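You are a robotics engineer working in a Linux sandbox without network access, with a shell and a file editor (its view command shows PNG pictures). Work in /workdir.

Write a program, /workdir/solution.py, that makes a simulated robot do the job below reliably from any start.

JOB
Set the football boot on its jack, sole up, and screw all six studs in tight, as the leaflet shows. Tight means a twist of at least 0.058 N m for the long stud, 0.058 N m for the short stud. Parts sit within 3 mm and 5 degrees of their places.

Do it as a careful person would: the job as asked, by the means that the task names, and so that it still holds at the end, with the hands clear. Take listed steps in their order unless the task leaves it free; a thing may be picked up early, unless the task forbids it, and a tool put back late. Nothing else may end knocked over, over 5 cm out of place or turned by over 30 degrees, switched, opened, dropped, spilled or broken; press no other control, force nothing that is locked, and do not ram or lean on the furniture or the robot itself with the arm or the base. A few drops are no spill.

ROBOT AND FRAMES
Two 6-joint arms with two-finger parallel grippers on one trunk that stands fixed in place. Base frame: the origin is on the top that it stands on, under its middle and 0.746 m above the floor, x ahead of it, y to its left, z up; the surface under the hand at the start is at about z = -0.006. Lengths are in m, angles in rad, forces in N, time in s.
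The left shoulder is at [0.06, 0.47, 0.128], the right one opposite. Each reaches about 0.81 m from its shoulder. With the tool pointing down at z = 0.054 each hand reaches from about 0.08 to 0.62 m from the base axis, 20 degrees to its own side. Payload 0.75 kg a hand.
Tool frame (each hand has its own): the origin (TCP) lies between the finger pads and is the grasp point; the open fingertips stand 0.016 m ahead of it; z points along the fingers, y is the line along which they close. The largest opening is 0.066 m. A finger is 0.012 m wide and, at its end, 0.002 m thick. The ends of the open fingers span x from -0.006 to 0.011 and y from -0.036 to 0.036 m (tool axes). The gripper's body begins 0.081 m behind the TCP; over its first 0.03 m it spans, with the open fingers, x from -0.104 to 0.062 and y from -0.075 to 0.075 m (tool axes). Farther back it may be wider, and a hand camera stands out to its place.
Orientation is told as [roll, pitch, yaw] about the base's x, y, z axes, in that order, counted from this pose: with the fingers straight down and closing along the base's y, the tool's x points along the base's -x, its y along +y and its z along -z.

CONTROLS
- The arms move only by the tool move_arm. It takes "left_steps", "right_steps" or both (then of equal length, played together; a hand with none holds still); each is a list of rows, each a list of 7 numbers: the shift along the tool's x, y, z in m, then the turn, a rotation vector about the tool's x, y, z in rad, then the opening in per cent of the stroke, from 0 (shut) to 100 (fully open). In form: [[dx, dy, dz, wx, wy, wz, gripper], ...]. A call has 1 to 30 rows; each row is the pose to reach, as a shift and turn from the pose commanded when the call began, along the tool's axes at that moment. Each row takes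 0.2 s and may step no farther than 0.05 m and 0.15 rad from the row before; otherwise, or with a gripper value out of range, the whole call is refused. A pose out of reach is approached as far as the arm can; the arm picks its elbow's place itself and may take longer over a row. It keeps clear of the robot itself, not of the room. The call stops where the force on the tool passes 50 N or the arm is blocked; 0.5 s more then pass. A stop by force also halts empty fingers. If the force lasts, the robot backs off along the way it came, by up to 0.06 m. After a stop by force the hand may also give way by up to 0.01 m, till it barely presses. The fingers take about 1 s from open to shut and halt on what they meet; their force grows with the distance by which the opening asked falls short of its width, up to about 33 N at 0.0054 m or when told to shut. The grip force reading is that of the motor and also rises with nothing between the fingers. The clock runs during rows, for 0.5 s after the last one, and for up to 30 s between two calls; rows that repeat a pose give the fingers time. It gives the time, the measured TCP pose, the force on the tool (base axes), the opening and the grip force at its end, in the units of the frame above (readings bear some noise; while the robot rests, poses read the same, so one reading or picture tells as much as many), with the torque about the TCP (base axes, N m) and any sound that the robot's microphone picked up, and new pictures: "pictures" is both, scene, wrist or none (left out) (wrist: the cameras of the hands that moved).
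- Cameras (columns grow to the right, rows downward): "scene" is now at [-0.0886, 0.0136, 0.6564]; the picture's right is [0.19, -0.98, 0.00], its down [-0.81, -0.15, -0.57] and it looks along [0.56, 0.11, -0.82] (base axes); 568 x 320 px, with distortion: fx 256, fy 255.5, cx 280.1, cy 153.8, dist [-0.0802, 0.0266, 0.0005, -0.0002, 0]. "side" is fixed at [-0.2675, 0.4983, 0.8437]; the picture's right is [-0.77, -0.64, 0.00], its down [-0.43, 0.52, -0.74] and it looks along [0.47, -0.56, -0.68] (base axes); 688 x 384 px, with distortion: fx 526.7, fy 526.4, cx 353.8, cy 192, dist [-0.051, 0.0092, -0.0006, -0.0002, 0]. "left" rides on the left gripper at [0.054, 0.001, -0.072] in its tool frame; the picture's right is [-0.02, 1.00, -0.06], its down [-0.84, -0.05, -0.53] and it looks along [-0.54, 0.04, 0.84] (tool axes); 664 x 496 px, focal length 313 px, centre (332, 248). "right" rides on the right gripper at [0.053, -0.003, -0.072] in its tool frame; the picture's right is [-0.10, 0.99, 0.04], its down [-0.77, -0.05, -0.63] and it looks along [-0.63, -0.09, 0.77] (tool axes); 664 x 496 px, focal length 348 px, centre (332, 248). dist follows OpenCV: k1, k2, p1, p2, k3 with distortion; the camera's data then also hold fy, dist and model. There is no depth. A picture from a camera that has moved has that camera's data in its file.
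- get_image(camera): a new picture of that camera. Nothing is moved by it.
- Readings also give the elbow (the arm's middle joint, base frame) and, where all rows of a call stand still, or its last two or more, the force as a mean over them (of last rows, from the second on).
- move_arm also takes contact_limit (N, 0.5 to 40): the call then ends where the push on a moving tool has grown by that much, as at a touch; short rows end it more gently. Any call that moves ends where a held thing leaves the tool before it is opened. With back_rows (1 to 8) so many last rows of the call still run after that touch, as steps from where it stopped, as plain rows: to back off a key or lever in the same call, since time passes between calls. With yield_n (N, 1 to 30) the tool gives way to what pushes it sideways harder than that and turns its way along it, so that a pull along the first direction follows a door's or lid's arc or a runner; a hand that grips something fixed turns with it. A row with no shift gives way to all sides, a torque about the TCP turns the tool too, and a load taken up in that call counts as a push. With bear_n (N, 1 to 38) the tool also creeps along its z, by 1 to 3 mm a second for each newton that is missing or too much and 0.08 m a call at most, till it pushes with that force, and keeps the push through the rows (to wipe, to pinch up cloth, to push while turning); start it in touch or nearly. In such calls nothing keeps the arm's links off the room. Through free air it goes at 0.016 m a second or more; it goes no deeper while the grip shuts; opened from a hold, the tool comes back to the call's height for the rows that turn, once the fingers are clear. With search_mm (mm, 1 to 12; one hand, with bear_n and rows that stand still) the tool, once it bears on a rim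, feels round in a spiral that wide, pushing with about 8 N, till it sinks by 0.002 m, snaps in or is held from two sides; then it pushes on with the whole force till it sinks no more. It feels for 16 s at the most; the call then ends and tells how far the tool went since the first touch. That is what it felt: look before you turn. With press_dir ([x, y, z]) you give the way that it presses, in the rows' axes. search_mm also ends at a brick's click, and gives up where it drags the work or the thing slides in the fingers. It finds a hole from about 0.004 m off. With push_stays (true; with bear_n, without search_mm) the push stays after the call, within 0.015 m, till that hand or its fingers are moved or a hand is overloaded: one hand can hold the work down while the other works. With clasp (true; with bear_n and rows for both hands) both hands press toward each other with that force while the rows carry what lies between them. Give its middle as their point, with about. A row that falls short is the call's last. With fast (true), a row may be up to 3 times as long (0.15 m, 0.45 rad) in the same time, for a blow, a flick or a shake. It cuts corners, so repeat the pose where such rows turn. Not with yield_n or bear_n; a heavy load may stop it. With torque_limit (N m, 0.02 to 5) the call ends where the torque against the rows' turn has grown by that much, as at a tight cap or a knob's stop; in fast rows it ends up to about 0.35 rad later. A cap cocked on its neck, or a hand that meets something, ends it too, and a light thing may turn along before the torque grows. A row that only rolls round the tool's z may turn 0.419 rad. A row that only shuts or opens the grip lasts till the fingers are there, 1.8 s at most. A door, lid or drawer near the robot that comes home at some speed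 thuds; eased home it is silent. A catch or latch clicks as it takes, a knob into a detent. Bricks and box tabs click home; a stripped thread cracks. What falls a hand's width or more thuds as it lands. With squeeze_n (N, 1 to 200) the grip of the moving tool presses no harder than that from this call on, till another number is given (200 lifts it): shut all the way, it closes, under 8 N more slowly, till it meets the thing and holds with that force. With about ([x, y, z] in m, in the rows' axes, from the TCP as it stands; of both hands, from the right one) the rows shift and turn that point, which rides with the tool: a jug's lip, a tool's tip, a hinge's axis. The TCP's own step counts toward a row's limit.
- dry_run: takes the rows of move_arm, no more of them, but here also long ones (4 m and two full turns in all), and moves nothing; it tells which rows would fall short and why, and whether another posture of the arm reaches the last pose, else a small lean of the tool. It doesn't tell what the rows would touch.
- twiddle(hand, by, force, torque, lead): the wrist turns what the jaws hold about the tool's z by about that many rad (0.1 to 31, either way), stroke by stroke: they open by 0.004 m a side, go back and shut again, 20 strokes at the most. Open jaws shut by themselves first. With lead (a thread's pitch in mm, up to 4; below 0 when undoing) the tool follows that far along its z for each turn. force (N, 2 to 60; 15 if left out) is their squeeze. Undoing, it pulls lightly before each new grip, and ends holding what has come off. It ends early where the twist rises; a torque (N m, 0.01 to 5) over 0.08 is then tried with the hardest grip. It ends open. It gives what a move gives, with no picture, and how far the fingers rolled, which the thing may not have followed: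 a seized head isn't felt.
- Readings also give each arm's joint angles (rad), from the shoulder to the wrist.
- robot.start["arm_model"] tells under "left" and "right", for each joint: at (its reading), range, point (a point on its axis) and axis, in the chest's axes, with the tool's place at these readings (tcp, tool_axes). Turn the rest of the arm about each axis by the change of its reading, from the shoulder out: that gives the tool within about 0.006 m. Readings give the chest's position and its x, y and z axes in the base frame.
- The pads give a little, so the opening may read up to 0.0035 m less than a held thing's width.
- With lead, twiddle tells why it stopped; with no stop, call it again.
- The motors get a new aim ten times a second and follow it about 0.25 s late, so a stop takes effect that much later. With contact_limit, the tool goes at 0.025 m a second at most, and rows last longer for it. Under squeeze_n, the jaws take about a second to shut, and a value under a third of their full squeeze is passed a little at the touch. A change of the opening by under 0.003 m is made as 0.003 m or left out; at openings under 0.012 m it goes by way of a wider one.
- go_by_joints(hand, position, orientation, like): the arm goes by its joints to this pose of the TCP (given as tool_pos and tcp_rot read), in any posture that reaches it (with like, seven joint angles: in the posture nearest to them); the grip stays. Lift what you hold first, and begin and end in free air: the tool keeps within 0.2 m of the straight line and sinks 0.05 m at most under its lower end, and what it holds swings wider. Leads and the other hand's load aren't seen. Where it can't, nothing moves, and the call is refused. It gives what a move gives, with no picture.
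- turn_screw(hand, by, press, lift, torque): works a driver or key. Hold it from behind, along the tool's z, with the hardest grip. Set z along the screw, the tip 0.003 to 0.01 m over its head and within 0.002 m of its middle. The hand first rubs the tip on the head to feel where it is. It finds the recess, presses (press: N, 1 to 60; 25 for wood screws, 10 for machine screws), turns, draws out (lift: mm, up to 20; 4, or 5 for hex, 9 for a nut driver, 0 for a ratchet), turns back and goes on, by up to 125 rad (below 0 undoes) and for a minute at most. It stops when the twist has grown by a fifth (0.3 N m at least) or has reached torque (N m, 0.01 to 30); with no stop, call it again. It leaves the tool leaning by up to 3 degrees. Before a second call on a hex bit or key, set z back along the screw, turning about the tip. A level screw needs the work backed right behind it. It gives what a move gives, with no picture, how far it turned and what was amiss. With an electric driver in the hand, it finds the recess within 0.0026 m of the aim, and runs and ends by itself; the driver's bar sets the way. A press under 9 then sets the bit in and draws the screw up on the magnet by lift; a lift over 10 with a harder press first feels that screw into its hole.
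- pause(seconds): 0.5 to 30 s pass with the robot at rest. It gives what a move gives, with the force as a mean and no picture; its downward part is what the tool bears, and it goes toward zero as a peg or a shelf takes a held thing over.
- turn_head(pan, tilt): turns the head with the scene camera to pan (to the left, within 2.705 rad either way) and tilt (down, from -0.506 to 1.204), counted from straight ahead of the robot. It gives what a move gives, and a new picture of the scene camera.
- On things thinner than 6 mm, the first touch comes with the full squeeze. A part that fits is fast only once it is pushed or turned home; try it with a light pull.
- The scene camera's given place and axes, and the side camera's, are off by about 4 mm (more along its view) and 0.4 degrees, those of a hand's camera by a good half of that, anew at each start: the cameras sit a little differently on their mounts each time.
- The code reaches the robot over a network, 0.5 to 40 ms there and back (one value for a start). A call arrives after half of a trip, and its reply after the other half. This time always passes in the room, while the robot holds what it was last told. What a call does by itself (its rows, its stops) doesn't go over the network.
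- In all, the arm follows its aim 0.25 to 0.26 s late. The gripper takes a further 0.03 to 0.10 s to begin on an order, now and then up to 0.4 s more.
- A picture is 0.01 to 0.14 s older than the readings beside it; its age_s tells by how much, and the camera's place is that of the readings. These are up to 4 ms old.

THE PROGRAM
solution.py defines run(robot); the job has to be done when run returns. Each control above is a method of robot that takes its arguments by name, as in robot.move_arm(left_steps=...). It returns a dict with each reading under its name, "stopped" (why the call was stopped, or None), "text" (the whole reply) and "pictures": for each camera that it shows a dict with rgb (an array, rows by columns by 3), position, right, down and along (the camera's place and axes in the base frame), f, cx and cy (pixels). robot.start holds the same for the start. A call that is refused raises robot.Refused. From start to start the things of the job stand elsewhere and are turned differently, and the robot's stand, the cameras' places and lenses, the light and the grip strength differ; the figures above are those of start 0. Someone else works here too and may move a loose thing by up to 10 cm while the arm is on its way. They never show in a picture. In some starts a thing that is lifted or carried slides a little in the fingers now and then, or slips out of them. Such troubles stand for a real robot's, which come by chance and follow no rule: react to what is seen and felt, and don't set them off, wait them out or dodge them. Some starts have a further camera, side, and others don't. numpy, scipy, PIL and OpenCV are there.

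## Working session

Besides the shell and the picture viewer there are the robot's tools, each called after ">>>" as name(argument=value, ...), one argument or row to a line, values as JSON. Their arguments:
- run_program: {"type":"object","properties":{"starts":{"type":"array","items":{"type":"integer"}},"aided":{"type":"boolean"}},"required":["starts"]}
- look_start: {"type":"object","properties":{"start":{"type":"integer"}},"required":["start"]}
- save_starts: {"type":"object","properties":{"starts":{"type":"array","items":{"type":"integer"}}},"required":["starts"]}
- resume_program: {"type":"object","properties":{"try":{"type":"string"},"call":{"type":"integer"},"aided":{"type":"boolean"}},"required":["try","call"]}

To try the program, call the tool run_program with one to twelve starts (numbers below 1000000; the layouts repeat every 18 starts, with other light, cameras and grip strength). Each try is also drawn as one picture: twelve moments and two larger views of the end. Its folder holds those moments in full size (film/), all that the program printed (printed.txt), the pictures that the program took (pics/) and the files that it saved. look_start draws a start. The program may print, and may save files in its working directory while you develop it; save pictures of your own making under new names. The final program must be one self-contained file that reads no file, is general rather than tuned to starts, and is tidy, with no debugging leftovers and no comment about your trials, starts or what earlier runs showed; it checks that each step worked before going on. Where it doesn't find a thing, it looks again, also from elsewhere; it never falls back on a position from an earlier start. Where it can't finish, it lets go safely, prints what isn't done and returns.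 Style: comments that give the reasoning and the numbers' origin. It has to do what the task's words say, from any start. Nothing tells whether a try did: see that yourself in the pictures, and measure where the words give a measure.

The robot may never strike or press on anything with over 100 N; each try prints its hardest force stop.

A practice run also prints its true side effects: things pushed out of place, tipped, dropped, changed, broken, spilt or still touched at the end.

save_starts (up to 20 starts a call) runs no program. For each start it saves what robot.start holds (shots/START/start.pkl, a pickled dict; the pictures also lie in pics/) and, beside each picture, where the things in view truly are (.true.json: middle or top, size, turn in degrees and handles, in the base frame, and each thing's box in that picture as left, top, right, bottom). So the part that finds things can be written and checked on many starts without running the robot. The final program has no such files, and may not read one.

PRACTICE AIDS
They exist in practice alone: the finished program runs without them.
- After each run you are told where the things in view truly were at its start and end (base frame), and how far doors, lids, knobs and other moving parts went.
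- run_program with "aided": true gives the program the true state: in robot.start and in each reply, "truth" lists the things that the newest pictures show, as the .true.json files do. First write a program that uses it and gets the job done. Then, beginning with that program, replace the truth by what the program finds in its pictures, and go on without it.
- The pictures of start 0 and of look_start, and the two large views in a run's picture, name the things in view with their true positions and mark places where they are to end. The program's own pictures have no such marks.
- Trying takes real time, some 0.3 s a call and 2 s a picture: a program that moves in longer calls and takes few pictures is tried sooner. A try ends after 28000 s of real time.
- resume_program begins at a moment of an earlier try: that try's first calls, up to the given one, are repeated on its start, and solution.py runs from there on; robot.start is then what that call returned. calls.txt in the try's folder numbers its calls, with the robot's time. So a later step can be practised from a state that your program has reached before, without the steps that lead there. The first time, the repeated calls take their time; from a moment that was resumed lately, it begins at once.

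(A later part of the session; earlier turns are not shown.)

```bash
cd /workdir; cat src/60_studs* src/80_mount*
```

```text
# ---------------------------------------------------------------- the studs
# A stud's frame: in the middle of its body, z toward the dome, x through two of its corners.

STEM, FLANGE, FLAT, CORNER = 2.1, 8.65, 7.35, 8.49      # radii
TIP, FOOT, WAIST, BROW = -11.3, -5.5, -3.5, 5.5         # ends of stem, flange and hexagon
DOME = {"short": (3.55, 8.5), "long": (3.9, 12.1)}      # radius and height of its top
DOME_BASE = 6.4
# How a loose stud can rest, by the tilt of its axis: on a flat, on stem and flange,
# on the top of its dome, on the side of its dome.
RESTS = {"short": np.radians([90, 48, 180, 142]), "long": np.radians([90, 48, 180, 118])}


def inside_stud(kind, points):
    x, y, z = np.moveaxis(points, -1, 0)
    top_radius, top = DOME[kind]
    radius = np.select([z < TIP, z < FOOT, z < WAIST, z < top],
                       [-1, STEM, FLANGE, np.interp(z, [BROW, top], [DOME_BASE, top_radius])], -1)
    hexagon = np.maximum(np.abs(y), 0.866 * np.abs(x) + 0.5 * np.abs(y)) < FLAT - 0.1
    return (np.hypot(x, y) < radius - 0.1) | (hexagon & (z > FOOT) & (z < BROW))


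@functools.cache
def stud_creases(kind):
    top_radius, top = DOME[kind]
    corners = ring(CORNER, corners=6)
    lines = [outline([corner + WAIST * UP, corner + BROW * UP], 1, False) for corner in corners]
    return joined(lines + [outline(corners + BROW * UP, 1.2), outline(ring(top_radius, top), 1),
                           outline(ring(FLANGE, FOOT), 1), outline(ring(STEM, TIP), 0.7)])


def stud_edges(kind, eye):
    """The edges of a stud that show from this eye, all in its own frame and in mm."""
    top_radius, top = DOME[kind]
    lines = [stud_creases(kind)]
    for (low, z_low), (high, z_high), spacing in (((STEM, TIP), (STEM, FOOT), 0.6),
                                                  ((FLANGE, FOOT), (FLANGE, WAIST), 1),
                                                  ((DOME_BASE, BROW), (top_radius, top), 0.8)):
        # A cone's outline lies where the line of sight just grazes it.
        cosine = (low + (high - low) * (eye[2] - z_low) / (z_high - z_low)) / (length(eye[:2]) + MM)
        for side in (1, -1) if abs(cosine) < 1 else ():
            out = rot_z(heading(eye) + side * math.acos(cosine))[:, 0]
            lines.append(outline([low * out + z_low * UP, high * out + z_high * UP], spacing, False))
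    points, ways = joined(lines)
    steps = np.array([0.5, 1, 2, 3, 4.5, 6, 8, 10, 13])[:, None, None]
    shows = ~inside_stud(kind, points + steps * unit(eye - points)).any(0)
    return points[shows], ways[shows]


def rest_height(kind, tilt):
    profile = np.array([(STEM, TIP), (FLAT, FOOT), (FLAT, BROW), DOME[kind]])
    return float(np.max(profile @ [math.sin(tilt), -math.cos(tilt)]))


class Stud:
    def __init__(self, kind, frame, mm):
        self.kind, self.frame, self.mm = kind, frame, mm
        self.socket = None      # the index of the socket whose thread has caught it
        self.tight = False

    @property
    def place(self):
        return self.frame[:3, 3]

    def solid(self):
        low, high = (-CORNER, -CORNER, TIP + 2), (CORNER, CORNER, DOME[self.kind][1])
        return box(self.frame, np.array(low) * self.mm, np.array(high) * self.mm, CORNER * self.mm)

    def balls(self):
        return np.array([(0, 0, TIP + STEM, STEM), (0, 0, 0, FLAT),
                         (0, 0, DOME[self.kind][1] - 4, 4)]) * self.mm

    def scorer(self, view, frame, sharpness):
        """A function that tells how well the stud's edges fit at poses near this one.

        `sharpness` is the miss, in m, that an edge should still answer to.
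        """
        points, ways = stud_edges(self.kind, carry(inverse(frame), view.eye) / self.mm)
        seen = view.sees(carry(frame, points * self.mm))
        points, ways = points[seen] * self.mm, ways[seen]
        sigma = 2 ** (round(2 * math.log2(sharpness * view.pixels_per_m(frame[:3, 3]))) / 2)
        # Dividing by less than the count favours the pose that explains more of the picture.
        weight = math.sqrt(150 * (1 + len(points)))
        return lambda poses: view.edge_match(poses, points, ways, max(sigma, 0.7)).sum(1) / weight

    def refine(self, view, frame, shifts, turns):
        """The best pose near this one and its fit, sought along these shifts and turns."""
        ways = block_diag(shifts @ frame[:3, :3], turns @ frame[:3, :3])
        for spread, sharpness in ((1, 0.7 * MM), (0.35, 0.3 * MM)):
            score = self.scorer(view, frame, sharpness)
            best, fit = climb(lambda rows: score(varied(frame, rows @ ways)), np.zeros(len(ways)),
                              np.full(len(ways), spread), 6, 20 * len(ways))
            frame = varied(frame, best[None] @ ways)[0]
        return frame, fit

    def slide(self, view, frame, reach, ways=LEVEL):
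        """The best pose among shifts of this one in two ways, roughly, and its fit."""
        steps = np.arange(-reach, 1.01 * reach, 2 * MM)
        poses = np.tile(frame, (len(steps) ** 2, 1, 1))
        poses[:, :3, 3] += grid(steps, steps).reshape(-1, 2) @ ways
        fits = self.scorer(view, frame, MM)(poses)
        return poses[fits.argmax()], fits.max()

    def fit_resting(self, views, ground, reach):
        """Try every way of resting near its place, keep the best and give its fit.

        Views from very different postures disagree by a millimetre or two, so they share
        only the way of resting; the place is that of the first.
        """
        trials = []
        for tilt in RESTS[self.kind]:
            at = [*self.place[:2], ground + rest_height(self.kind, tilt) * self.mm]
            for way in np.radians(np.arange(0, 60 if tilt > 3 else 360, 20)):
                frame = pose(rot_z(way) @ turn([tilt, 0, 0]), at)
                trials.append([self.slide(view, frame, reach) for view in views])

        def fit(trial):
            # Most studs come to rest on a flat, so that wins a near tie.
            return np.mean([value + 0.02 * (abs(frame[2, 2]) < 0.1) for frame, value in trial])

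        best = max(([self.refine(view, frame, 1.2 * MM * LEVEL, 0.1 * UP[None])
                     for view, (frame, _) in zip(views, trial)]
                    for trial in sorted(trials, key=fit)[-6:]), key=fit)
        self.frame = best[0][0]
        return fit(best)


def colour_kind(views, place):
    """Short studs are orange, which is warmer even than the wood that a long one may mirror."""
    warm = [warmth(view.colours(place + ring(3.5 * MM, 0, 12) @ view.camera[:3, :3].T),
                   table_colour(view)) for view in views]
    return "short" if np.median(warm) > 1.1 else "long"


def knobbliness(view, radius):
    """Large where a picture has edges in all directions within this many pixels."""
    smooth = blur(16 * np.sqrt(view.rgb.astype(np.float32)), max(0.6, radius / 7))
    dx, dy = (cv2.Scharr(smooth, -1, *way) / 32 for way in ((1, 0), (0, 1)))
    xx, yy, xy = (blur(product.sum(2), 0.7 * radius) for product in (dx * dx, dy * dy, dx * dy))
    return radius * np.sqrt(np.maximum((xx + yy) / 2 - np.hypot((xx - yy) / 2, xy), 0))


def likely_places(views, bench, solids):
    """Places that look knobbly in all views that show them, the likeliest first."""
    places = grid(np.arange(0, 0.62, 0.003), np.arange(-0.5, 0.4, 0.003), [0.0])[:, :, 0]
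    places[..., 2] = bench.ground(places) + 8 * MM
    total, count = np.zeros((2, *places.shape[:2]))
    for view in views:
        seen, pixels = view.sees(places, solids), view.project(places)
        radius = 8 * MM * view.focal[0] / np.maximum((places - view.eye) @ view.camera[:3, 2], 0.01)
        levels = np.clip(np.round(1.5 * np.log2(radius)), 2, 7)
        for level in np.unique(levels[seen]):
            part = seen & (levels == level)
            total[part] += np.log(3 + sample(knobbliness(view, 2 ** (level / 1.5)), pixels[part]))
        count += seen
    # Studs reach 55 to 100, bare table about 6; a place seen only once is given less credit.
    strength = np.exp((total + 0.2 * math.log(6)) / (count + 0.2))
    peaks = (strength == ndimage.maximum_filter(strength, 7)) & (strength > 25)
    places = places[peaks][np.argsort(-strength[peaks])]
    marks = bench.landmarks(bench.numbers)
    return [place for place in places if np.linalg.norm((marks - place)[:, :2], axis=1).min() > 7 * MM]


def best_views(views, place, solids, count=3):
    """The hand cameras' nearest pictures that show all round this place."""
    showing = [view for view in views
               if view.arm and view.sees(place + ring(7 * MM, 4 * MM, 8), solids).mean() > 0.8]
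    return sorted(showing, key=lambda view: -view.pixels_per_m(place))[:count]


# ------------------------------------------------------- mounting the boot
# No wrist can turn the boot right over above the table. So one hand lifts it by its last and
# holds it sideways, and the other takes it by the waist from the sole's side and sets it down.

def seat_pose(bench):
    return bench.jack @ pose(np.diag([1.0, -1, -1]), np.r_[PIN[:2], SEAT + LAST_TOP] * bench.mm)


def boot_grips(x, z, depth, tilts, mm):
    """Tool poses in the boot's frame that close across it, with the fingertips `depth` beyond
    the point x, z; each comes with its lean from the square grip."""
    return [(abs(math.sin(tilt)), pose(rot_y(tilt) @ rot_z(flip), np.array([x, 0, z]) * mm)
             @ shift((depth * mm - 0.016) * UP)) for tilt in tilts for flip in (0, math.pi)]


def last_grips(mm):
    return boot_grips(22, LAST_TOP - 2, 12, math.pi + np.array([0, -0.25, 0.25]), mm)


def waist_grips(mm):
    return boot_grips(21, 5, 30, np.arange(-0.75, 0.1, 0.15), mm)


def backed(tool, by):
    return tool @ shift(-by * UP)


def locate_boot(shop):
    """Look at the standing boot from above; gives the arm that looked and its picture."""
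    bench = shop.bench
    for _ in range(3):
        if shop.boot is None:
            for arm in shop.arms:
                arm.park()
            shop.boot = find_standing_boot([shop.overview()], bench)[0]
        arm = shop.nearest_arm(shop.boot[:3, 3])
        ends = np.array([(-45, 0, 70), (0, 0, 85), (140, 0, 35), (90, 45, 35), (90, -35, 35)])
        view = shop.look_at(arm, carry(shop.boot, ends * bench.mm), (0.27, 0.36), 0.4)
        expected = shop.boot
        shop.boot, fit = find_standing_boot([view], bench)
        note("boot", fit, length((shop.boot - expected)[:3, 3]))
        if fit < 0.6:
            shop.boot = None
        elif length((shop.boot - expected)[:3, 3]) < 0.03:
            return view
    raise Trouble("the boot is not to be seen standing on the table")


def lift_boot(shop):
    arm, mm = shop.left, shop.bench.mm
    views = [locate_boot(shop)]
    solids, balls = Solids(shop.bench.solids()), padded(hand_balls(OPEN), 0.1)
    choice = cheapest((lean + arm.effort([shop.boot @ grip, raised(shop.boot @ grip, 0.06)],
                                         solids, balls), grip) for lean, grip in last_grips(mm))
    if choice is None:
        raise Trouble("the boot's last is out of reach")
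    grip, = choice
    shop.right.park()
    arm.travel(backed(shop.boot @ grip, 0.05))
    expected = shop.boot
    shop.boot, fit = find_standing_boot(views + [shop.picture(arm)], shop.bench)
    note("boot close", fit, length((shop.boot - expected)[:3, 3]))
    if fit < 0.6 or length((shop.boot - expected)[:3, 3]) > 0.01:
        raise Trouble("the boot is no longer where it was seen")
    arm.line(shop.boot @ grip)
    arm.settle(shop.boot @ grip, within=2 * MM)
    if not 0.021 < arm.grip(0) < 0.03:
        arm.grip(OPEN)
        raise Trouble("the fingers did not close on the last")
    arm.hold(inverse(arm.tool) @ shop.boot, boot_balls(mm))
    shop.boot = None
    arm.line(raised(arm.tool, 0.05), 0.008)


def seating_grip(shop):
    """The squarest grip on the waist with which the right hand reaches the jack."""
    seat, solids = seat_pose(shop.bench), Solids(shop.bench.solids())
    choice = cheapest((3 * lean + shop.right.effort(
        [seat @ grip, raised(seat @ grip, 0.05), backed(seat @ grip, 0.06)], solids,
        padded(hand_balls(OPEN), 0.05)), grip) for lean, grip in waist_grips(shop.bench.mm))
    if choice is None:
        raise Trouble("the jack is out of reach")
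    return choice[0]


def meeting_place(shop, take):
    """A pose for the boot, on its side and as low as can be, that suits both arms."""
    giver, taker = shop.arms
    solids, hand = Solids(shop.things()), hand_balls(OPEN) + [0, 0, 0, 0.025]
    laden = np.vstack([hand, giver.load + [0, 0, 0, 0.03]])
    choices = []
    for _ in range(4000):
        way = rot_z(RANDOM.uniform(0, math.pi))[:, 0]
        boot = pose(axes_from(way, np.cross(RANDOM.choice([-1, 1]) * UP, way)),
                    RANDOM.uniform([0.1, -0.1, 0.1], [0.35, 0.25, 0.3]))
        tool = giver.placing(boot)
        cost = 8 * boot[2, 3] + taker.effort([boot @ take, backed(boot @ take, 0.08)], solids, hand)
        if cost < math.inf:
            choices.append((cost + giver.effort([tool, backed(tool, 0.05)], solids, laden), boot))
    choice = cheapest(choices)
    if choice is None:
        raise Trouble("the hands have no room to pass the boot")
    return choice[0]


def pass_boot(shop):
    (giver, taker), mm = shop.arms, shop.bench.mm
    take = seating_grip(shop)
    giver.travel(giver.placing(meeting_place(shop, take)), 0.8)
    expected = giver.tool @ giver.held
    view = shop.look_at(taker, carry(expected, SOCKETS * mm), (0.16, 0.24), 0.7, expected[:3, 2])
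    boot = find_sole(view, expected, mm, 0.03)
    if boot is None:
        raise Trouble("the sole of the lifted boot is not to be seen")
    note("passing", (inverse(expected) @ boot)[:3, 3] * 1e3, turn_of(inverse(expected) @ boot))
    giver.hold(inverse(giver.tool) @ boot, boot_balls(mm))
    taker.travel(backed(boot @ take, 0.06))
    boot = refine_sole(shop.picture(taker), boot, boot, mm, 0.05)
    note("nearer", boot is not None and (inverse(giver.tool @ giver.held) @ boot)[:3, 3] * 1e3)
    boot = giver.tool @ giver.held if boot is None else boot
    taker.settle(backed(boot @ take, 0.045), within=1.5 * MM, along=5 * MM)
    taker.line(boot @ take, 0.01)
    taker.settle(boot @ take, within=2 * MM, along=3 * MM)
    if not 0.046 < taker.grip(0) < 0.06:
        taker.grip(OPEN)
        taker.line(backed(taker.tool, 0.06))
        raise Trouble("the fingers did not close on the boot's waist")
    taker.hold(inverse(taker.tool) @ boot, boot_balls(mm))
    giver.grip(OPEN)
    giver.line(backed(giver.tool, 0.05))


def see_held_boot(shop, arm):
    """The boot may have slid or pivoted in the fingers."""
    boot = find_sole(shop.picture(arm), arm.tool @ arm.held, shop.bench.mm, 0.025)
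    note("held", boot is not None and (inverse(arm.tool @ arm.held) @ boot)[:3, 3] * 1e3,
         boot is not None and turn_of(inverse(arm.tool @ arm.held) @ boot))
    if boot is not None:
        arm.hold(inverse(arm.tool) @ boot, boot_balls(shop.bench.mm))


def seat_boot(shop):
    """Feel the last's hole onto the pin: it is too narrow for the arm to hit by sight."""
    arm, mm, seat = shop.right, shop.bench.mm, seat_pose(shop.bench)
    pin_length = (PIN[2] - SEAT) * mm
    shop.left.park()
    see_held_boot(shop, arm)
    arm.travel(arm.placing(raised(seat, 0.05)), 0.8)
    # The search finds the hole from 4 mm off; later tries begin that far round the first.
    for aside in np.vstack([np.zeros(3), ring(4.5 * MM, 0, 5)]):
        see_held_boot(shop, arm)
        hole = carry(arm.held, LAST_TOP * mm * UP)
        above = arm.placing(raised(seat @ shift(aside), pin_length + 3 * MM))
        arm.line(raised(above, 0.006), 0.006)
        arm.settle(above, hole)
        # The rows' axes are those of the tool as it is read.
        down = [float(part) for part in -arm.as_read[2, :3]]
        arm.send([arm.command] * 5, bear_n=5, search_mm=5, press_dir=down)
        off = carry(inverse(seat) @ arm.tool, hole) - LAST_TOP * mm * UP
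        note("searched", off * 1e3)
        if -off[2] < pin_length / 3 and length(off[:2]) < 0.012:
            shop.boot = seat
            arm.grip(OPEN)
            arm.line(backed(arm.tool, 0.06), 0.01)
            return
        arm.line(raised(above, 0.015), 0.006)
    raise Trouble("the boot does not go onto the pin")


def is_seated(shop):
    """Look at the sole; a seated boot is level and within the job's 3 mm of its place."""
    mm, seat = shop.bench.mm, seat_pose(shop.bench)
    arm = shop.nearest_arm(seat[:3, 3])
    view = shop.look_at(arm, carry(seat, (SOCKETS - UP) * mm), (0.17, 0.25), 0.5)
    boot = find_sole(view, seat, mm, 0.02)
    if boot is None:
        return False
    off = inverse(seat) @ boot
    note("seated", off[:3, 3] * 1e3, turn_of(off))
    shop.boot = pose(axes_from(seat[:3, 2], boot[:3, 0]), boot[:3, 3])
    return abs(off[2, 3]) < 3.5 * MM and length(off[:2, 3]) < 0.007 and length(turn_of(off)) < 0.06


def mount_boot(shop):
    """Go on from wherever the boot is: on the table, in the left hand or in the right."""
    if shop.right.held is None:
        if shop.left.held is None:
            lift_boot(shop)
        pass_boot(shop)
    seat_boot(shop)
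    if not is_seated(shop):
        raise Trouble("the boot does not sit on its jack")
```

```bash
cd /workdir; cat src/84_fetch* src/86_screw* src/90_run*
```

```text
# ------------------------------------------------ finding and fetching studs

KINDS = ["short"] * 4 + ["long"] * 2        # for each socket, in the leaflet's order
ASTRIDE = 0.027                             # the opening round a stud: 5 mm to spare on each side
HOVER = 0.025


def inspect(shop, place):
    """Look closely at a place; gives the stud that lies there, or None."""
    bench, arm = shop.bench, shop.nearest_arm(place)
    arm.opening = OPEN
    view = shop.look_at(arm, place + ring(0.012, 0.008, 8), (0.13, 0.3), 0.9)
    near = [spot for spot in likely_places([view], bench, Solids(shop.things()))
            if length((spot - place)[:2]) < 0.02]
    if not near:
        note("inspect: nothing", view.no, place * 1e3)
        return None
    stud = Stud(colour_kind([view], near[0]), shift(near[0]), bench.mm)
    fit = stud.fit_resting([view], bench.ground(near[0]), 0.008)
    note("inspect", view.no, stud.kind, fit, stud.place * 1e3, stud)
    return stud if fit > 0.3 else None


def wide_views(shop):
    """Fresh pictures of the whole table: from the head, and from a hand over each part."""
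    for arm in shop.arms:
        arm.opening = OPEN
        arm.park()
    views = [shop.overview()]
    for y in (0.22, 0.03, -0.14, -0.32):
        for x in (0.16, 0.36):
            place = np.array([x, y, shop.bench.table + 0.02]) + RANDOM.uniform(-0.03, 0.03, 3) * [1, 1, 0]
            views.append(shop.look_at(shop.nearest_arm(place), place + ring(0.05, 0, 8), (0.3, 0.42)))
    return views


def survey(shop, views=None):
    """Find the studs whose places are not known."""
    in_vain = []
    for _ in range(3):
        if len(shop.studs) == len(KINDS):
            return
        places = likely_places(views or wide_views(shop), shop.bench, Solids(shop.furniture()))
        views, misses = None, 0
        for place in places:
            known = in_vain + [stud.place for stud in shop.studs]
            if len(shop.studs) == len(KINDS) or misses == 3:
                break
            if all(length((place - other)[:2]) > 0.014 for other in known):
                stud = inspect(shop, place)
                if stud and all(length(stud.place - other.place) > 0.012 for other in shop.studs):
                    shop.studs.append(stud)
                else:
                    in_vain.append(place)
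                    misses += 1


def pinch(frame, axes, opening):
    """The tool pose, in a stud's frame, that has it as deep between the fingers as the ground
    lets it: the fingertips stay 1 mm above what the stud lies on."""
    grip = pose(axes) @ shift([-0.003, 0, -0.0105])
    tool = frame @ grip
    tips = carry(tool, np.vstack([finger_points(opening, sign)[:6] for sign in (1, -1)]))
    too_low = frame[2, 3] - (FLAT - 1.2) * MM - tips[:, 2].min()
    return backed(grip, max(0, too_low) / max(0.3, -tool[2, 2]))


def side_grip(frame, slant, lean=0.0, flip=0.0):
    """A pinch across the hexagon, the fingers `slant` off the stem's direction and leaning
    sideways by `lean`. Unless it is flipped, the camera is on the dome's side."""
    sine, cosine = math.sin(slant), math.cos(slant)
    axes = rot_z(lean) @ axes_from([0, -sine, -cosine], [0, -cosine, sine]) @ rot_z(flip)
    return pinch(frame, axes, ASTRIDE)


def pick_effort(arm, tool, solids, opening=ASTRIDE):
    """What it costs to come down to this pose: more where there is little room."""
    tools = [tool, raised(tool, HOVER)]
    cost = arm.effort(tools, solids, padded(hand_balls(opening), 0.04))
    if cost < math.inf:
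        roomy = padded(hand_balls(opening + 0.005), 0.12)
        cost = min(cost + 1, arm.effort([raised(tool, 1.5 * MM)], solids, roomy))
    return cost


def stud_in(shop, socket, spin):
    """The pose of a stud whose tip is just at a socket's mouth."""
    mouth = shop.boot @ shift(SOCKETS[socket] * shop.bench.mm)
    return mouth @ pose(rot_y(math.pi) @ rot_z(spin), TIP * shop.bench.mm * UP)


def peeking(tool):
    """Up and back from a socket, so that the camera sees it over the held stud."""
    return shift(0.024 * UP - 0.027 * unit(tool[:3, 2] * [1, 1, 0])) @ tool


def best_spin(shop, arm, socket, grip, solids):
    """The cost and the side from which a stud in this grip is best brought to a socket."""
    balls, choices = padded(hand_balls(ASTRIDE), 0.12), []
    for spin in np.radians(np.arange(0, 360, 12)):
        tool = stud_in(shop, socket, spin) @ grip
        choices.append((arm.effort([tool, raised(tool, HOVER), peeking(tool)], solids, balls), spin))
    return min(choices)


def direct_plans(shop, stud, sockets):
    """Rows of cost, stud, arm, grip and socket: the ways to take it straight to a socket."""
    solids, plans = Solids(shop.things(but=stud)), []
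    for arm, slant in itertools.product(shop.arms, np.radians([30, 40, 47, 55, 63, 72, 80])):
        grips = [(3 * abs(lean), side_grip(stud.frame, slant, lean)) for lean in (0, -0.2, 0.2)]
        cost, grip = min(((extra + pick_effort(arm, stud.frame @ grip, solids), grip)
                          for extra, grip in grips), key=lambda choice: choice[0])
        if cost < math.inf:
            # About 55 degrees shares the turn out well and lets the camera see the stud's tilt.
            cost += 2 * abs(slant - 0.96)
            plans += [(cost + best_spin(shop, arm, socket, grip, solids)[0], stud, arm, grip, socket)
                      for socket in sockets]
    return plans


def any_grips(frame):
    """Rows of extra cost, grip and opening, for merely moving a stud."""
    upright = angle_between(frame[:3, 2], UP)
    grips = [(abs(slant - upright) + 3 * abs(lean), side_grip(frame, slant, lean, flip), ASTRIDE)
             for slant in np.radians(np.arange(30, 151, 15)) for lean in (0, -0.2, 0.2)
             for flip in (0, math.pi)]
    if abs(upright - math.pi / 2) < 0.2:
        # End to end, for a stud that lies along an edge.
        grips += [(1 + abs(lean), pinch(frame, rot_z(lean) @ axes_from([0, -1, 0], [way, 0, 0]), 0.034),
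                   0.034) for lean in np.arange(-0.75, 0.8, 0.25) for way in (1, -1)]
    return grips


def pick_stud(shop, stud, arm, grip, opening=ASTRIDE):
    shop.other(arm).park()
    arm.opening = opening
    arm.travel(raised(stud.frame @ grip, HOVER))
    view = shop.picture(arm)
    across = axes_from(stud.place - view.eye, [1, 0.1, 0])[:, :2].T
    frame, fit = stud.refine(view, stud.slide(view, stud.frame, 0.006, across)[0], MM * across,
                             0.05 * UP[None])
    note("pick", view.no, arm.side, stud.kind, fit, (frame - stud.frame)[:3, 3] * 1e3, turn_of(inverse(stud.frame) @ frame), stud)
    shop.studs.remove(stud)
    if fit < 0.25:
        raise Trouble(f"a {stud.kind} stud is no longer where it was seen")
    arm.line(raised(frame @ grip, 0.004), 0.005)
    miss = arm.settle(frame @ grip, inverse(grip)[:3, 3], 0.8 * MM, MM)
    width = arm.grip(0)
    note("gripped", miss * 1e3, width)
    if not 0.012 < width < opening - 0.008:
        arm.grip(opening)
        arm.line(raised(arm.tool, HOVER))
        raise Trouble(f"the fingers did not close on the {stud.kind} stud")
    arm.hold(inverse(grip), stud.balls())
    arm.line(raised(arm.tool, HOVER), 0.006)


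def free_place(shop, arm, grip, opening):
    """Where a stud in this grip can be laid so that it is easy to fetch later."""
    bench = shop.bench
    solids = Solids(shop.things() + boot_solids(seat_pose(bench), bench.mm))
    places = grid(np.arange(0.12, 0.45, 0.025), np.arange(-0.36, 0.36, 0.025), [0.0]).reshape(-1, 3)
    places[:, 2] = bench.table + FLAT * bench.mm
    around = np.vstack([ring(radius, 0, 12) for radius in (0.01, 0.025, 0.04)])
    for place in sorted(places, key=lambda place: length(place - arm.tool[:3, 3])):
        if solids.distance(place + around).min() < 0.006:
            continue
        choices = []
        for way in np.radians(np.arange(0, 360, 30)):
            frame = pose(rot_z(way) @ turn([math.pi / 2, 0, 0]), place)
            later = min(max(pick_effort(taker, frame @ side_grip(frame, slant), solids)
                            for slant in (0.82, 1.1)) for taker in shop.arms)
            if later < 0.5:
                choices.append((later + pick_effort(arm, frame @ grip, solids, opening), frame))
        choice = cheapest(choice for choice in choices if choice[0] < 1)
        if choice:
            return choice[0]
    raise Trouble("there is no free place to lay a stud")


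def lay_down(shop, stud, arm, opening=ASTRIDE):
    grip = inverse(arm.held)
    lying = pose(turn([math.pi / 2, 0, 0]))
    shallow = pinch(lying, grip[:3, :3], opening)
    stud.frame = free_place(shop, arm, shallow, opening)
    tool = max(stud.frame @ grip, stud.frame @ shallow, key=lambda tool: tool[2, 3])
    arm.travel(raised(tool, HOVER))
    arm.line(raised(tool, 0.004), 0.005)
    arm.settle(tool, arm.held[:3, 3], tries=2)
    arm.grip(opening)
    shop.studs.append(stud)
    arm.line(raised(arm.tool, HOVER), 0.006)


def move_stud(shop, stud):
    """Lay a stud that is hard to get at where it is easy; tells whether it could be reached."""
    solids = Solids(shop.things(but=stud))
    choice = cheapest((extra + pick_effort(arm, stud.frame @ grip, solids, opening), arm, grip, opening)
                      for extra, grip, opening in any_grips(stud.frame) for arm in shop.arms)
    if choice is None:
        return False
    arm, grip, opening = choice
    pick_stud(shop, stud, arm, grip, opening)
    lay_down(shop, stud, arm, opening)
    shop.studs.remove(stud)
    shop.studs += filter(None, [inspect(shop, stud.place)])
    return True


def blocked_studs(shop):
    """The studs that could not be fetched with ease once the boot is on the jack."""
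    standing, shop.boot = shop.boot, seat_pose(shop.bench)
    blocked = [stud for stud in shop.studs if not any(
        plan[0] < 1.4 for plan in direct_plans(shop, stud, [KINDS.index(stud.kind)]))]
    shop.boot = standing
    return blocked


# ------------------------------------------------------- screwing a stud in

TIGHT = 0.058               # N m, as the job asks
PITCH = 1.0                 # mm a turn
STROKE = 5 * math.pi / 3    # five flats, so that the fingers meet flats again after going back
SPINNING = 0.024            # the opening that clears the corners


def see_socket(shop, view, socket, more=(), **options):
    """Follow the boot, which has some play on its jack; gives where the socket's mouth is."""
    hiding = Solids(shop.bench.solids() + [stud.solid() for stud in [*shop.studs, *more]])
    boot, fit = track_sole(view, shop.boot, shop.bench.mm, hiding, **options)
    note("socket", view.no, fit, (carry(boot, SOCKETS[socket] * shop.bench.mm) - carry(shop.boot, SOCKETS[socket] * shop.bench.mm)) * 1e3)
    if fit < 0.3:
        raise Trouble("the sole is not to be seen where it should be")
    return boot, carry(boot, SOCKETS[socket] * shop.bench.mm)


def see_held_stud(stud, arm, view):
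    """The stud may have slid or pivoted; the fingers only keep it midway between them."""
    frame = view.tool @ arm.held
    across = axes_from(frame[:3, 3] - view.eye, view.tool[:3, 1])[:, :2].T
    turns = np.array([0.06 * view.tool[:3, 1], 0.15 * frame[:3, 2]])
    stud.frame, fit = stud.refine(view, frame, [[0.5 * MM], [1.5 * MM]] * across, turns)
    note("in hand", view.no, fit, (inverse(frame) @ stud.frame)[:3, 3] * 1e3, turn_of(inverse(frame) @ stud.frame))
    arm.hold(inverse(view.tool) @ stud.frame, stud.balls())


def is_caught(shop, stud, arm, socket):
    """Pull lightly with the wrist: a caught stud holds, or takes the boot along, so the sole
    stays where it is in the hand's picture."""
    def mouth_pixel():
        view, stud.frame = shop.picture(arm), arm.tool @ arm.held
        mouth = see_socket(shop, view, socket, [stud], reach=0.009)[1]
        return view.project(mouth) / view.pixels_per_m(mouth)

    pressing, before, tool = arm.command, mouth_pixel(), arm.tool
    arm.swing([0.006, 0.004], arm.held[:3, 3], free=False)
    slipped = length(mouth_pixel() - before)
    note("tug", slipped * 1e3, (inverse(tool) @ arm.tool)[:3, 3] * 1e3, stud)
    if slipped < 1.2 * MM:
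        arm.send([pressing] * 2)
    return slipped < 1.2 * MM


def start_stud(shop, stud, arm, socket):
    """Stand the held stud in a socket so that the thread catches it, and let go."""
    solids = Solids(shop.things())
    # The thread catches a tip within a millimetre or two; later tries go round the first.
    for aside in np.vstack([np.zeros((2, 3)), ring(1.5 * MM, 0, 3)]):
        cost, spin = best_spin(shop, arm, socket, inverse(arm.held), solids)
        if cost == math.inf:
            break
        arm.travel(peeking(arm.placing(stud_in(shop, socket, spin))))
        view = shop.picture(arm)
        see_held_stud(stud, arm, view)
        shop.boot, mouth = see_socket(shop, view, socket, [stud])
        tool = shift(aside) @ arm.placing(stud_in(shop, socket, spin))
        tool = min((tool @ arm.held @ pose(rot_z(angle)) @ inverse(arm.held)
                    for angle in np.arange(-0.6, 0.61, 0.05)),
                   key=lambda other: length(turn_of(inverse(arm.tool) @ other)))
        tip = carry(arm.held, TIP * stud.mm * UP)
        arm.line(raised(tool, 0.016), 0.008)
        arm.line(raised(tool, 0.008), 0.003)
        miss = arm.settle(raised(tool, 0.005), tip, 0.6 * MM, MM)
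        arm.line(raised(tool, -0.002), 0.0015, free=False)
        note("down", miss * 1e3, (carry(arm.tool, tip) - mouth) * 1e3, arm)
        if is_caught(shop, stud, arm, socket):
            stud.frame, stud.socket = stud_in(shop, socket, spin), socket
            shop.studs.append(stud)
            arm.grip(ASTRIDE)
            arm.line(raised(backed(arm.tool, 0.01), 0.02), 0.006)
            return
        arm.line(raised(tool, HOVER), 0.006, free=False)
    lay_down(shop, stud, arm)
    raise Trouble(f"the thread does not catch the {stud.kind} stud")


def at_roll(arm, tool, angle):
    """The same tool pose, but with the last joint at this angle."""
    return tool @ pose(rot_z(angle - joints_for(arm.side, tool)[5]))


def over(stud, height):
    """The tool along a standing stud with its fingertips at this height over the stud's middle."""
    return stud.frame @ pose(np.diag([1.0, -1, -1]), (height + 0.016) * UP)


def turning_arm(shop, stud):
    solids, balls = Solids(shop.furniture()), padded(hand_balls(SPINNING), 0.05)
    choice = cheapest((arm.effort([at_roll(arm, over(stud, height), angle) for height in (0, 0.02)
                                   for angle in np.linspace(-2.3, 2.3, 7)], solids, balls)
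                       + length(arm.tool[:3, 3] - stud.place), arm) for arm in shop.arms)
    if choice is None:
        raise Trouble("neither hand has room to turn over a stud")
    shop.other(choice[0]).park()
    return choice[0]


def see_standing_stud(shop, stud, arm):
    """Measure the stud from two opposite sides; gives the gap that is left under its flange."""
    arm.opening = OPEN
    above = over(stud, DOME[stud.kind][1] * stud.mm + 0.008)
    first = 0.6 if arm.q[5] > -1 else -2.4
    arm.travel(at_roll(arm, above, first))
    views = [shop.picture(arm)]
    arm.roll(-3 if first > 0 else 3)
    views.append(shop.picture(arm))
    boots, mouths = zip(*(see_socket(shop, view, stud.socket) for view in views))
    mouth = crossing(views, mouths)
    shop.boot = shift(mouth - mouths[1]) @ boots[1]
    trials = []
    for spin in np.radians(np.arange(0, 60, 10)):
        for sunk in np.arange(-1, 7, 1.5) * MM:
            frame = raised(stud_in(shop, stud.socket, spin), -sunk)
            trials.append((sum(stud.scorer(view, frame, MM)(frame[None])[0] for view in views), frame))
    fits = max(([stud.refine(view, frame, 0.6 * MM * LEVEL, 0.08 * UP[None]) for view in views]
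                for _, frame in sorted(trials, key=lambda trial: trial[0])[-3:]),
               key=lambda pair: pair[0][1] + pair[1][1])
    stud.frame = pose(between(fits[0][0], fits[1][0], 0.5)[:3, :3],
                      crossing(views, [frame[:3, 3] for frame, _ in fits]))
    gap = stud.place[2] + FOOT * stud.mm - mouth[2]
    note("standing", views[0].no, fits[0][1], fits[1][1], (stud.place - mouth) * 1e3, "gap", gap * 1e3, turn_of(inverse(fits[0][0]) @ fits[1][0])[2], stud)
    if fits[0][1] + fits[1][1] < 0.4:
        shop.studs.remove(stud)
        raise Trouble(f"the {stud.kind} stud does not stand in its socket")
    return gap


def regrip(arm, tool, squeeze):
    """Open, roll back by whole flats, make good the arm's drift and shut again."""
    if not arm.opening:
        arm.grip(SPINNING)
        arm.roll(-math.floor((arm.q[5] + STROKE / 2 + 0.1) / (math.pi / 3)) * math.pi / 3)
    miss = arm.settle(at_roll(arm, tool, arm.q[5]), 0.012 * UP, 1.2 * MM, MM, 3)
    width = arm.grip(0, squeeze)
    note("regrip", miss * 1e3, (arm.tool - tool)[:3, 3] * 1e3, arm)
    if not 0.012 < width < 0.018:
        raise Trouble("the fingers did not close on the standing stud")
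    return width


def run_down(arm, tool, angle):
    """Spin a stud in by whole strokes, with a light grip."""
    while angle > 0.5:
        width = regrip(arm, tool, 10)
        by = min(angle, STROKE / 2 - arm.q[5])
        if arm.roll(by) or abs(arm.width - width) > 2.5 * MM:
            raise Trouble("the fingers came off a stud while turning it")
        angle -= by


def pull_tight(arm, tool):
    """Turn in small steps till the stud stops; gives the twist that it then holds.

    Once it stops, the hexagon prises the fingers apart, and turning on would walk the hand
    off it. The twist is counted from that of the free steps, which is the joint's friction.
    """
    free = []
    for _ in range(4):
        width = regrip(arm, tool, 20)
        while arm.q[5] < STROKE / 2 - 0.2:
            if arm.roll(0.22):
                raise Trouble("the fingers came off a stud while turning it")
            friction = np.median(free + [0.15])
            note("  step", len(free), "%.1f %.2f" % (arm.width * 1e3, arm.twist()))
            if arm.twist() > friction + 0.2 or abs(arm.width - width) > 0.7 * MM:
                readings = [arm.twist()]
                for _ in range(3):
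                    arm.roll(0.01)
                    readings.append(arm.twist())
                note("  readings", np.array(readings), friction)
                if np.mean(readings) > friction + 2 * TIGHT:
                    return np.mean(readings) - friction
            free.append(arm.twist())
    raise Trouble("a stud turns without getting tight")


def tighten(shop, stud):
    arm = turning_arm(shop, stud)
    gap = see_standing_stud(shop, stud, arm)
    # The fingertips stay 2.5 mm over the boss, and the hexagon sinks between them.
    tool = over(stud, FOOT * stud.mm - gap + 2.5 * MM)
    roll = (joints_for(arm.side, tool)[5] + STROKE / 2) % (math.pi / 3) - STROKE / 2
    tool = at_roll(arm, tool, roll)
    arm.opening = SPINNING
    arm.roll(roll - arm.q[5])
    arm.settle(raised(tool, gap + 0.02), 0.012 * UP, along=4 * MM)
    arm.line(raised(tool, 0.002), 0.005)
    try:
        # The gap is known to some tenths of a millimetre; the rest is for the small steps.
        run_down(arm, tool, 2 * math.pi * (gap / stud.mm - 0.9) / PITCH)
        twist = pull_tight(arm, tool)
    finally:
        arm.grip(ASTRIDE)
        arm.line(raised(arm.tool, HOVER), 0.006)
    gap = see_standing_stud(shop, stud, arm)
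    if gap > MM:
        raise Trouble(f"a {stud.kind} stud binds {gap / MM:.1f} mm above its seat")
    stud.tight = True
    print(f"{stud.kind} stud {stud.socket + 1} is seated and held a twist of {twist:.2f} N m")


def fit_stud(shop, kind):
    """Get one more stud of this kind in tight, going on from wherever it is."""
    while not any(stud.socket is not None and not stud.tight for stud in shop.studs):
        loose = [stud for stud in shop.studs if stud.kind == kind and stud.socket is None]
        if not loose:
            survey(shop)
            loose = [stud for stud in shop.studs if stud.kind == kind and stud.socket is None]
        empty = [socket for socket, wanted in enumerate(KINDS)
                 if wanted == kind and all(stud.socket != socket for stud in shop.studs)]
        plan = cheapest(plan for stud in loose for plan in direct_plans(shop, stud, empty))
        if plan:
            stud, arm, grip, socket = plan
            note("plan", arm.side, socket, "slant", math.degrees(math.acos(-grip[2, 2])))
            pick_stud(shop, stud, arm, grip)
            start_stud(shop, stud, arm, socket)
        elif any(move_stud(shop, stud) for stud in loose):
            raise Trouble(f"a {kind} stud had to be laid elsewhere first")
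        else:
            raise Trouble(f"no {kind} stud lies within reach")
    checkpoint(shop, "started")
    tighten(shop, next(stud for stud in shop.studs if stud.socket is not None and not stud.tight))


# ------------------------------------------------------------------ the job

def clear_jack(shop):
    survey(shop)
    for stud in blocked_studs(shop):
        move_stud(shop, stud)


def take_stock(shop):
    """After a mishap: a hand whose fingers have met has lost what it held."""
    for arm in shop.arms:
        if arm.width < 0.008:
            arm.grip(ASTRIDE)


def keep_trying(shop, step, *arguments, tries=6):
    for left in reversed(range(tries)):
        try:
            return step(shop, *arguments)
        except (Trouble, shop.robot.Refused) as trouble:
            note("TROUBLE", trouble)
            take_stock(shop)
            if not left:
                raise
            print(f"trying again: {trouble}")


def work(shop):
    if not shop.mounted:
        keep_trying(shop, clear_jack)
        checkpoint(shop, "cleared")
        keep_trying(shop, mount_boot)
        shop.mounted = True
    for kind in KINDS[sum(stud.tight for stud in shop.studs):]:
        checkpoint(shop, "next stud")
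        keep_trying(shop, fit_stud, kind)
    for arm in shop.arms:
        arm.park()
    print("done")


def run(robot):
    shop = Workshop(robot)
    shop.mounted = False
    survey(shop, shop.get_bearings())
    checkpoint(shop, "surveyed")
    work(shop)
```

```bash
cd /workdir; cat dev/dbg.py dev/off.py dev/ed.py dev/m.py dev/t3.py; ls runs/008_start0 runs/008_start3; cat runs/008_start3/log.txt | head -60
```

```text
# ---- development only
import pickle, time, traceback, sys
np.set_printoptions(precision=2,suppress=True,linewidth=200)
_LOG=open('log.txt','w'); _T0=time.time(); _PICS=[]; _N=[0]; TRUTH=[None]
def say(*a): print('%4d %4.0f'%(_N[0],time.time()-_T0),*a,file=_LOG,flush=True)
class Spy:
    def __init__(s,r): s.r=r; s.start=r.start; s.Refused=r.Refused; TRUTH[0]=r.start.get('truth')
    def __getattr__(s,n):
        def f(**k):
            r=getattr(s.r,n)(**k); _N[0]+=1
            if r.get('truth'): TRUTH[0]=r['truth']
            ex=[l for l in r['text'].split('\n') if not l.startswith(('left_','right_','chest','head','time','truth','taken','pictures','scene','left:','right:','stops so far')) and 'joints allow' not in l]
            if ex and n!='get_image': say('   !',n,ex)
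            return r
        return f
_vi=View.__init__
def _vinit(s,picture,arm=None):
    _vi(s,picture,arm); s.no=len(_PICS); cv2.imwrite('v%03d.png'%s.no,s.rgb[...,::-1])
    _PICS.append(dict(pic={k:v for k,v in picture.items() if k!='rgb'},side=arm and arm.side,reply=arm and {k:v for k,v in arm.reply.items() if k not in('pictures','truth')},errors=arm and arm.errors.copy(),truth=TRUTH[0],call=_N[0],boot=_W[0].__dict__.get('boot') if _W else None,held=arm and arm.held,studs=[dict(x.__dict__) for x in _W[0].__dict__.get('studs',[])] if _W else []))
View.__init__=_vinit
def near(p,name=''):
    if not TRUTH[0]: return None
    t=min([t for t in TRUTH[0] if name in t['name']] or TRUTH[0],key=lambda t:length(np.array(t['centre'])-p)); return t['name'][:5],t['centre'],t['yaw'],t['tilt']
def dump(w,name='state.pkl'):
    pickle.dump(dict(pics=_PICS,errors=[a.errors for a in w.arms],numbers=w.bench.numbers,guess=w.bench.guess,leaflet=w.bench.leaflet,boot=w.boot,brackets=[w.brackets[a] for a in w.arms],
        sight={v.no:s for v,s in w.bench.sightings.items()},offs=[w.bench.camera_offsets[a] for a in w.arms],studs=[dict(s.__dict__) for s in w.studs]),open(name,'wb'))
import copy,io,shutil,os
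class _P(pickle.Pickler):
    def persistent_id(s,o):
        if isinstance(o,Spy): return 'robot'
        if isinstance(o,type) and o.__name__ in globals() and globals()[o.__name__] is o and o.__module__==View.__module__: return 'class '+o.__name__
def save(w,tag=''):
    """checkpoint of the whole Workshop, to resume from this call"""
    keep=w.bench.sightings; w.bench.sightings={}
    with open('cp%d.pkl'%_N[0],'wb') as f: _P(f).dump(w)
    w.bench.sightings=keep; say('checkpoint',_N[0],tag); dump(w)
def restore(robot,run,call):
    spy=Spy(robot)
    class U(pickle.Unpickler):
        def persistent_load(s,i): return spy if i=='robot' else globals()[i[6:]]
    w=U(open('/workdir/runs/%s/cp%d.pkl'%(run,call),'rb')).load(); _N[0]=call; _W.append(w)
    for a in w.arms:
        old=a.q_read; a.read(robot.start); say('restored',a.side,(a.q_read-old)*1e3)
    return w
def told(a): r=a.reply; s=a.side; return 'w%.1f g%.0f F%s T%s %s'%(a.width*1e3,r[s+'_grip_force'],np.round(r[s+'_wrist_force'],1),np.round(r[s+'_wrist_torque'],2),r['stopped'] or '')
def tboot():
    t=[t for t in TRUTH[0] or [] if 'boot' in t['name']]; return t and (t[0]['centre'],t[0]['yaw'],t[0]['tilt'])
def _fmt(a):
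    if isinstance(a,(float,np.floating)): return '%.3f'%a
    if isinstance(a,Stud): return 'est y%d t%d | truth %s'%(np.degrees(heading(a.frame[:3,2] if a.frame[2,2]<.95 else a.frame[:3,0])),np.degrees(math.acos(np.clip(a.frame[2,2],-1,1))),near(a.place))
    if isinstance(a,Arm): return told(a)+' sag'+str(np.round(a.sag*1e3))
    return a
def note(*a):
    say(*map(_fmt,a))
    if _PICS: _PICS[-1].setdefault('note',[]).append([dict(x.__dict__) if isinstance(x,Stud) else x for x in a if not isinstance(x,(Arm,Exception))])
def checkpoint(w,tag): save(w,tag)
_W=[]; _wi=Workshop.__init__
def _winit(s,r): _W.append(s); _wi(s,r)
Workshop.__init__=_winit
_run=run
def run(robot):
    try: _run(Spy(robot))
    except Exception: say(traceback.format_exc()); print(traceback.format_exc()[-300:])
    dump(_W[0])
# offline: rebuild a Workshop and its views from a run directory
import sys,pickle,os; sys.path.insert(0,'/workdir')
from sol import *
import sol
np.set_printoptions(precision=2,suppress=True,linewidth=200)
class FakeRobot:
    def __init__(s,start): s.start=start
def load(run,name='state.pkl'):
    d='/workdir/runs/'+run; S=pickle.load(open(d+'/'+name,'rb'))
    w=Workshop(FakeRobot(pickle.load(open('/workdir/shots/0/start.pkl','rb'))))
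    for a,e,b,o in zip(w.arms,S['errors'],S['brackets'],S['offs']): a.errors=e; w.brackets[a]=b; w.bench.camera_offsets[a]=o
    w.bench.numbers,w.bench.guess,w.bench.leaflet,w.boot=S['numbers'],S['guess'],S['leaflet'],S['boot']
    V=[]
    for k,p in enumerate(S['pics']):
        arm=p['side'] and getattr(w,p['side'])
        if arm: arm.read(p['reply'])
        f=d+'/v%03d.png'%k
        v=View(dict(p['pic'],rgb=cv2.imread(f)[...,::-1]),arm); v.no=k; v.truth=p['truth']; v.call=p['call']; v.note=p.get('note') or []; v.boot=p.get('boot'); v.held=p.get('held'); v.studs=p.get('studs'); V.append(v)
    w.bench.sightings={V[k]:s for k,s in S['sight'].items() if k<len(V)}
    return w,V,S
def ortho(v,o,ex,ey,xr,yr,s=4,grid=10,gamma=0.65):
    xs=np.arange(xr[0],xr[1],1/s); ys=np.arange(yr[1],yr[0],-1/s); gx,gy=np.meshgrid(xs,ys)
    P=np.asarray(o)+gx[...,None]*np.asarray(ex)/1e3+gy[...,None]*np.asarray(ey)/1e3; uv=v.project(P).astype(np.float32)-.5
    im=cv2.remap(v.rgb[...,::-1].copy(),uv[...,0],uv[...,1],cv2.INTER_CUBIC); im=(255*(im/255.)**gamma).astype(np.uint8)
    for x in range(int(np.ceil(xr[0]/grid))*grid,xr[1],grid):
        for y in range(int(np.ceil(yr[0]/grid))*grid,yr[1],grid): cv2.drawMarker(im,(int((x-xr[0])*s),int((yr[1]-y)*s)),(0,255,255) if x and y else (0,0,255),0,3)
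        if x%(2*grid)==0: cv2.putText(im,str(x),(int((x-xr[0])*s)-8,10),0,0.35,(255,255,255))
    for y in range(int(np.ceil(yr[0]/grid))*grid,yr[1],grid): cv2.putText(im,str(y),(0,int((yr[1]-y)*s)+3),0,0.35,(255,255,255))
    return im
def tile(ims,cols,out='/workdir/dev/v.png'):
    if os.path.exists(out): os.remove(out)
    h=max(i.shape[0] for i in ims); w=max(i.shape[1] for i in ims); M=np.zeros(((len(ims)+cols-1)//cols*h,cols*w,3),np.uint8)
    for k,i in enumerate(ims): M[k//cols*h:k//cols*h+i.shape[0],k%cols*w:k%cols*w+i.shape[1]]=i
    cv2.imwrite(out,M)
def crop(v,p,half=None,size=240,pts=(),label='',gamma=0.7):
    c=v.project(p); half=half or max(12,0.02*v.pixels_per_m(p)); s=size/2/half
    g=(np.arange(size)+.5)/s-half; uv=(np.stack(np.meshgrid(g,g),-1)+c-.5).astype(np.float32)
    im=cv2.remap(v.rgb[...,::-1].copy(),uv,None,cv2.INTER_CUBIC); im=(255*(im/255.)**gamma).astype(np.uint8)
    for P,col in zip(pts,((255,0,255),(0,255,255),(255,255,0))):
        for u in (v.project(P).reshape(-1,2)-c+half)*s:
            if np.abs(u).max()<5000: cv2.circle(im,(int(u[0]),int(u[1])),0 if len(P)>30 else 2,col,-1)
    cv2.putText(im,'%s %s'%(v.no,label),(2,11),0,0.4,(0,255,255)); return im
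def note(*a): pass
sol.note=note
def sub(f,a,b,n=1):
    f='/workdir/'+f; s=open(f).read(); assert s.count(a)>=1,(f,a)
    assert n==0 or s.count(a)==1,('many',f,a); open(f,'w').write(s.replace(a,b))
def app(f,t): open('/workdir/'+f,'a').write(t)
def cut(f,a,b,new):
    """replace from the start of a up to (not including) b"""
    f='/workdir/'+f; s=open(f).read(); i=s.index(a); j=s.index(b,i+1) if b else len(s); open(f,'w').write(s[:i]+new+s[j:])
#!/usr/bin/env python3
# montage: m.py out cols scale files...
import sys,cv2,numpy as np,os
out,cols,sc=sys.argv[1],int(sys.argv[2]),float(sys.argv[3])
ims=[]
for f in sys.argv[4:]:
    crop=None
    if '@' in f: f,c=f.split('@'); crop=[int(x) for x in c.split(',')]
    im=cv2.imread(f)
    if crop: im=im[crop[1]:crop[3],crop[0]:crop[2]]
    im=cv2.resize(im,None,fx=sc,fy=sc,interpolation=cv2.INTER_AREA if sc<1 else cv2.INTER_CUBIC)
    cv2.putText(im,os.path.basename(f)[:-4],(4,14),0,0.5,(0,255,255),1)
    ims.append(im)
h=max(i.shape[0] for i in ims); w=max(i.shape[1] for i in ims)
rows=(len(ims)+cols-1)//cols
M=np.zeros((rows*h,cols*w,3),np.uint8)
for k,i in enumerate(ims): M[k//cols*h:k//cols*h+i.shape[0],k%cols*w:k%cols*w+i.shape[1]]=i
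cv2.imwrite(out,M)
# planner on the 18 layouts
from off import *
import json,glob,time
def shop_of(k):
    st=pickle.load(open('/workdir/shots/%d/start.pkl'%k,'rb')); w=Workshop(FakeRobot(st)); b=w.bench; v=View(st['pictures']['scene'])
    T={}
    for f in glob.glob('/workdir/shots/%d/pics/*.true.json'%k):
        for t in json.load(open(f))['things']: T[tuple(t['centre'])]=t
    assert b.find_roughly(v); b.find_leaflet(v); bt=[t for t in T.values() if 'boot' in t['name']][0]
    b.numbers[2]=bt['foot_top_z'][0]; b.numbers[4]=bt['size'][0]/.1857
    w.boot=pose(rot_z(math.radians(bt['yaw'])),bt['centre'])@shift(-np.array([47.3,5.5,40])*b.mm)
    for t in T.values():
        if 'stud' in t['name']:
            p=np.array(t['centre']); p[2]=b.table+(FLAT+(PLATE[2] if p[2]-b.table>.013 else 0))*b.mm
            w.studs.append(Stud(t['name'].split()[0],pose(rot_z(math.radians(t['yaw']+90))@turn([math.radians(t['tilt']),0,0]),p),b.mm))
    return w
if __name__=='__main__':
  for k in range(18):
    w=shop_of(k); t0=time.time(); out=[]; standing=w.boot
    for s in w.studs:
        w.boot=seat_pose(w.bench); socks=[i for i in range(6) if KINDS[i]==s.kind]; P=direct_plans(w,s,socks); w.boot=standing
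        best=[min([p for p in P if p[4]==i],key=lambda p:p[0],default=[np.inf]) for i in socks]; p=best[0]
        if p[0]<1.4: out.append('%s%d:%.1f/%.1f'%(p[2].side[0],math.degrees(math.acos(-p[3][2,2])),p[0],max(q[0] for q in best)))
        else:
            so=Solids(w.things(but=s)); c=min(((e+pick_effort(a,s.frame@g,so,o),a,g,o) for e,g,o in any_grips(s.frame) for a in w.arms),key=lambda c:c[0])
            try: f=free_place(w,c[1],pinch(pose(turn([math.pi/2,0,0])),c[2][:3,:3],c[3]),c[3]) if c[0]<9 else None
            except Trouble: f=None
            out.append('[%.1f move %s %.1f o%d%s]'%(p[0],c[1].side[0],c[0],c[3]*1e3,'' if f is not None else ' NOPLACE %s'%(carry(inverse(w.bench.jack),s.place)*1e3).round()))
    g=seating_grip(w); print(k,'tilt %.2f'%math.asin(g[0,2]),*out,'%.0fs'%(time.time()-t0),flush=True)
runs/008_start0:
calls.txt
cp33.pkl
cp40.pkl
cp48.pkl
cp59.pkl
film
film.png
log.txt
pics
printed.txt
solution.py
state.pkl
v000.png
v001.png
v002.png
v003.png
v004.png
v005.png
v006.png
v007.png
v008.png
v009.png
v010.png
v011.png
v012.png
v013.png
v014.png
v015.png
v016.png
v017.png
v018.png
v019.png
v020.png
v021.png
v022.png
v023.png
v024.png

runs/008_start3:
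calls.txt
cp34.pkl
film
film.png
log.txt
pics
printed.txt
solution.py
state.pkl
v000.png
v001.png
v002.png
v003.png
v004.png
v005.png
v006.png
v007.png
v008.png
v009.png
v010.png
v011.png
v012.png
v013.png
v014.png
v015.png
v016.png
  34   59 checkpoint 34 
  36   61 boot 0.1824876491244191 [168.72  56.97  35.3 ] 8.839470958656102 ([0.241, 0.068, 0.035], -172.0, 180)
  36   61 q [-1.37  0.33  1.64  0.    1.17 -1.52]
  39   65 boot 0.4747522980993265 [245.64  67.1   35.3 ] -172.90988828564664 ([0.241, 0.068, 0.035], -172.0, 180)
  40   67    ! move_arm ['left hand out of reach, approached as far as the arm can: row 15 (row 15: joint 6 at its end (1 is at the shoulder); short by 0.002 m and 0.087 rad)']
  40   67 miss [ 53.28  12.32 -22.21]
  40   67 Traceback (most recent call last):
  File "solution.py", line 1195, in run
    L.line(tool); say('miss',(tool-L.tool)[:3,3]*1e3); say('settle',L.settle(tool,within=2*MM,along=1.5*MM)*1e3); w.picture(L); save(w,'at last')
                                                                    ~~~~~~~~^^^^^^^^^^^^^^^^^^^^^^^^^^^^^^^
  File "solution.py", line 339, in settle
    self.line(goal)
    ~~~~~~~~~^^^^^^
  File "solution.py", line 326, in line
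    return self.follow(path, **options)
           ~~~~~~~~~~~^^^^^^^^^^^^^^^^^
  File "solution.py", line 316, in follow
    stopped = self.send(commands + commands[-1:], **options)
  File "solution.py", line 298, in send
    self.read(self.robot.move_arm(**{self.side + "_steps": rows}, **options))
              ~~~~~~~~~~~~~~~~~~~^^^^^^^^^^^^^^^^^^^^^^^^^^^^^^^^^^^^^^^^^^^
  File "solution.py", line 1144, in f
    r=getattr(s.r,n)(**k); _N[0]+=1
           ~~~~~~~~~~~~^^
Refused: row 1 steps farther than a row can; nothing moved
```

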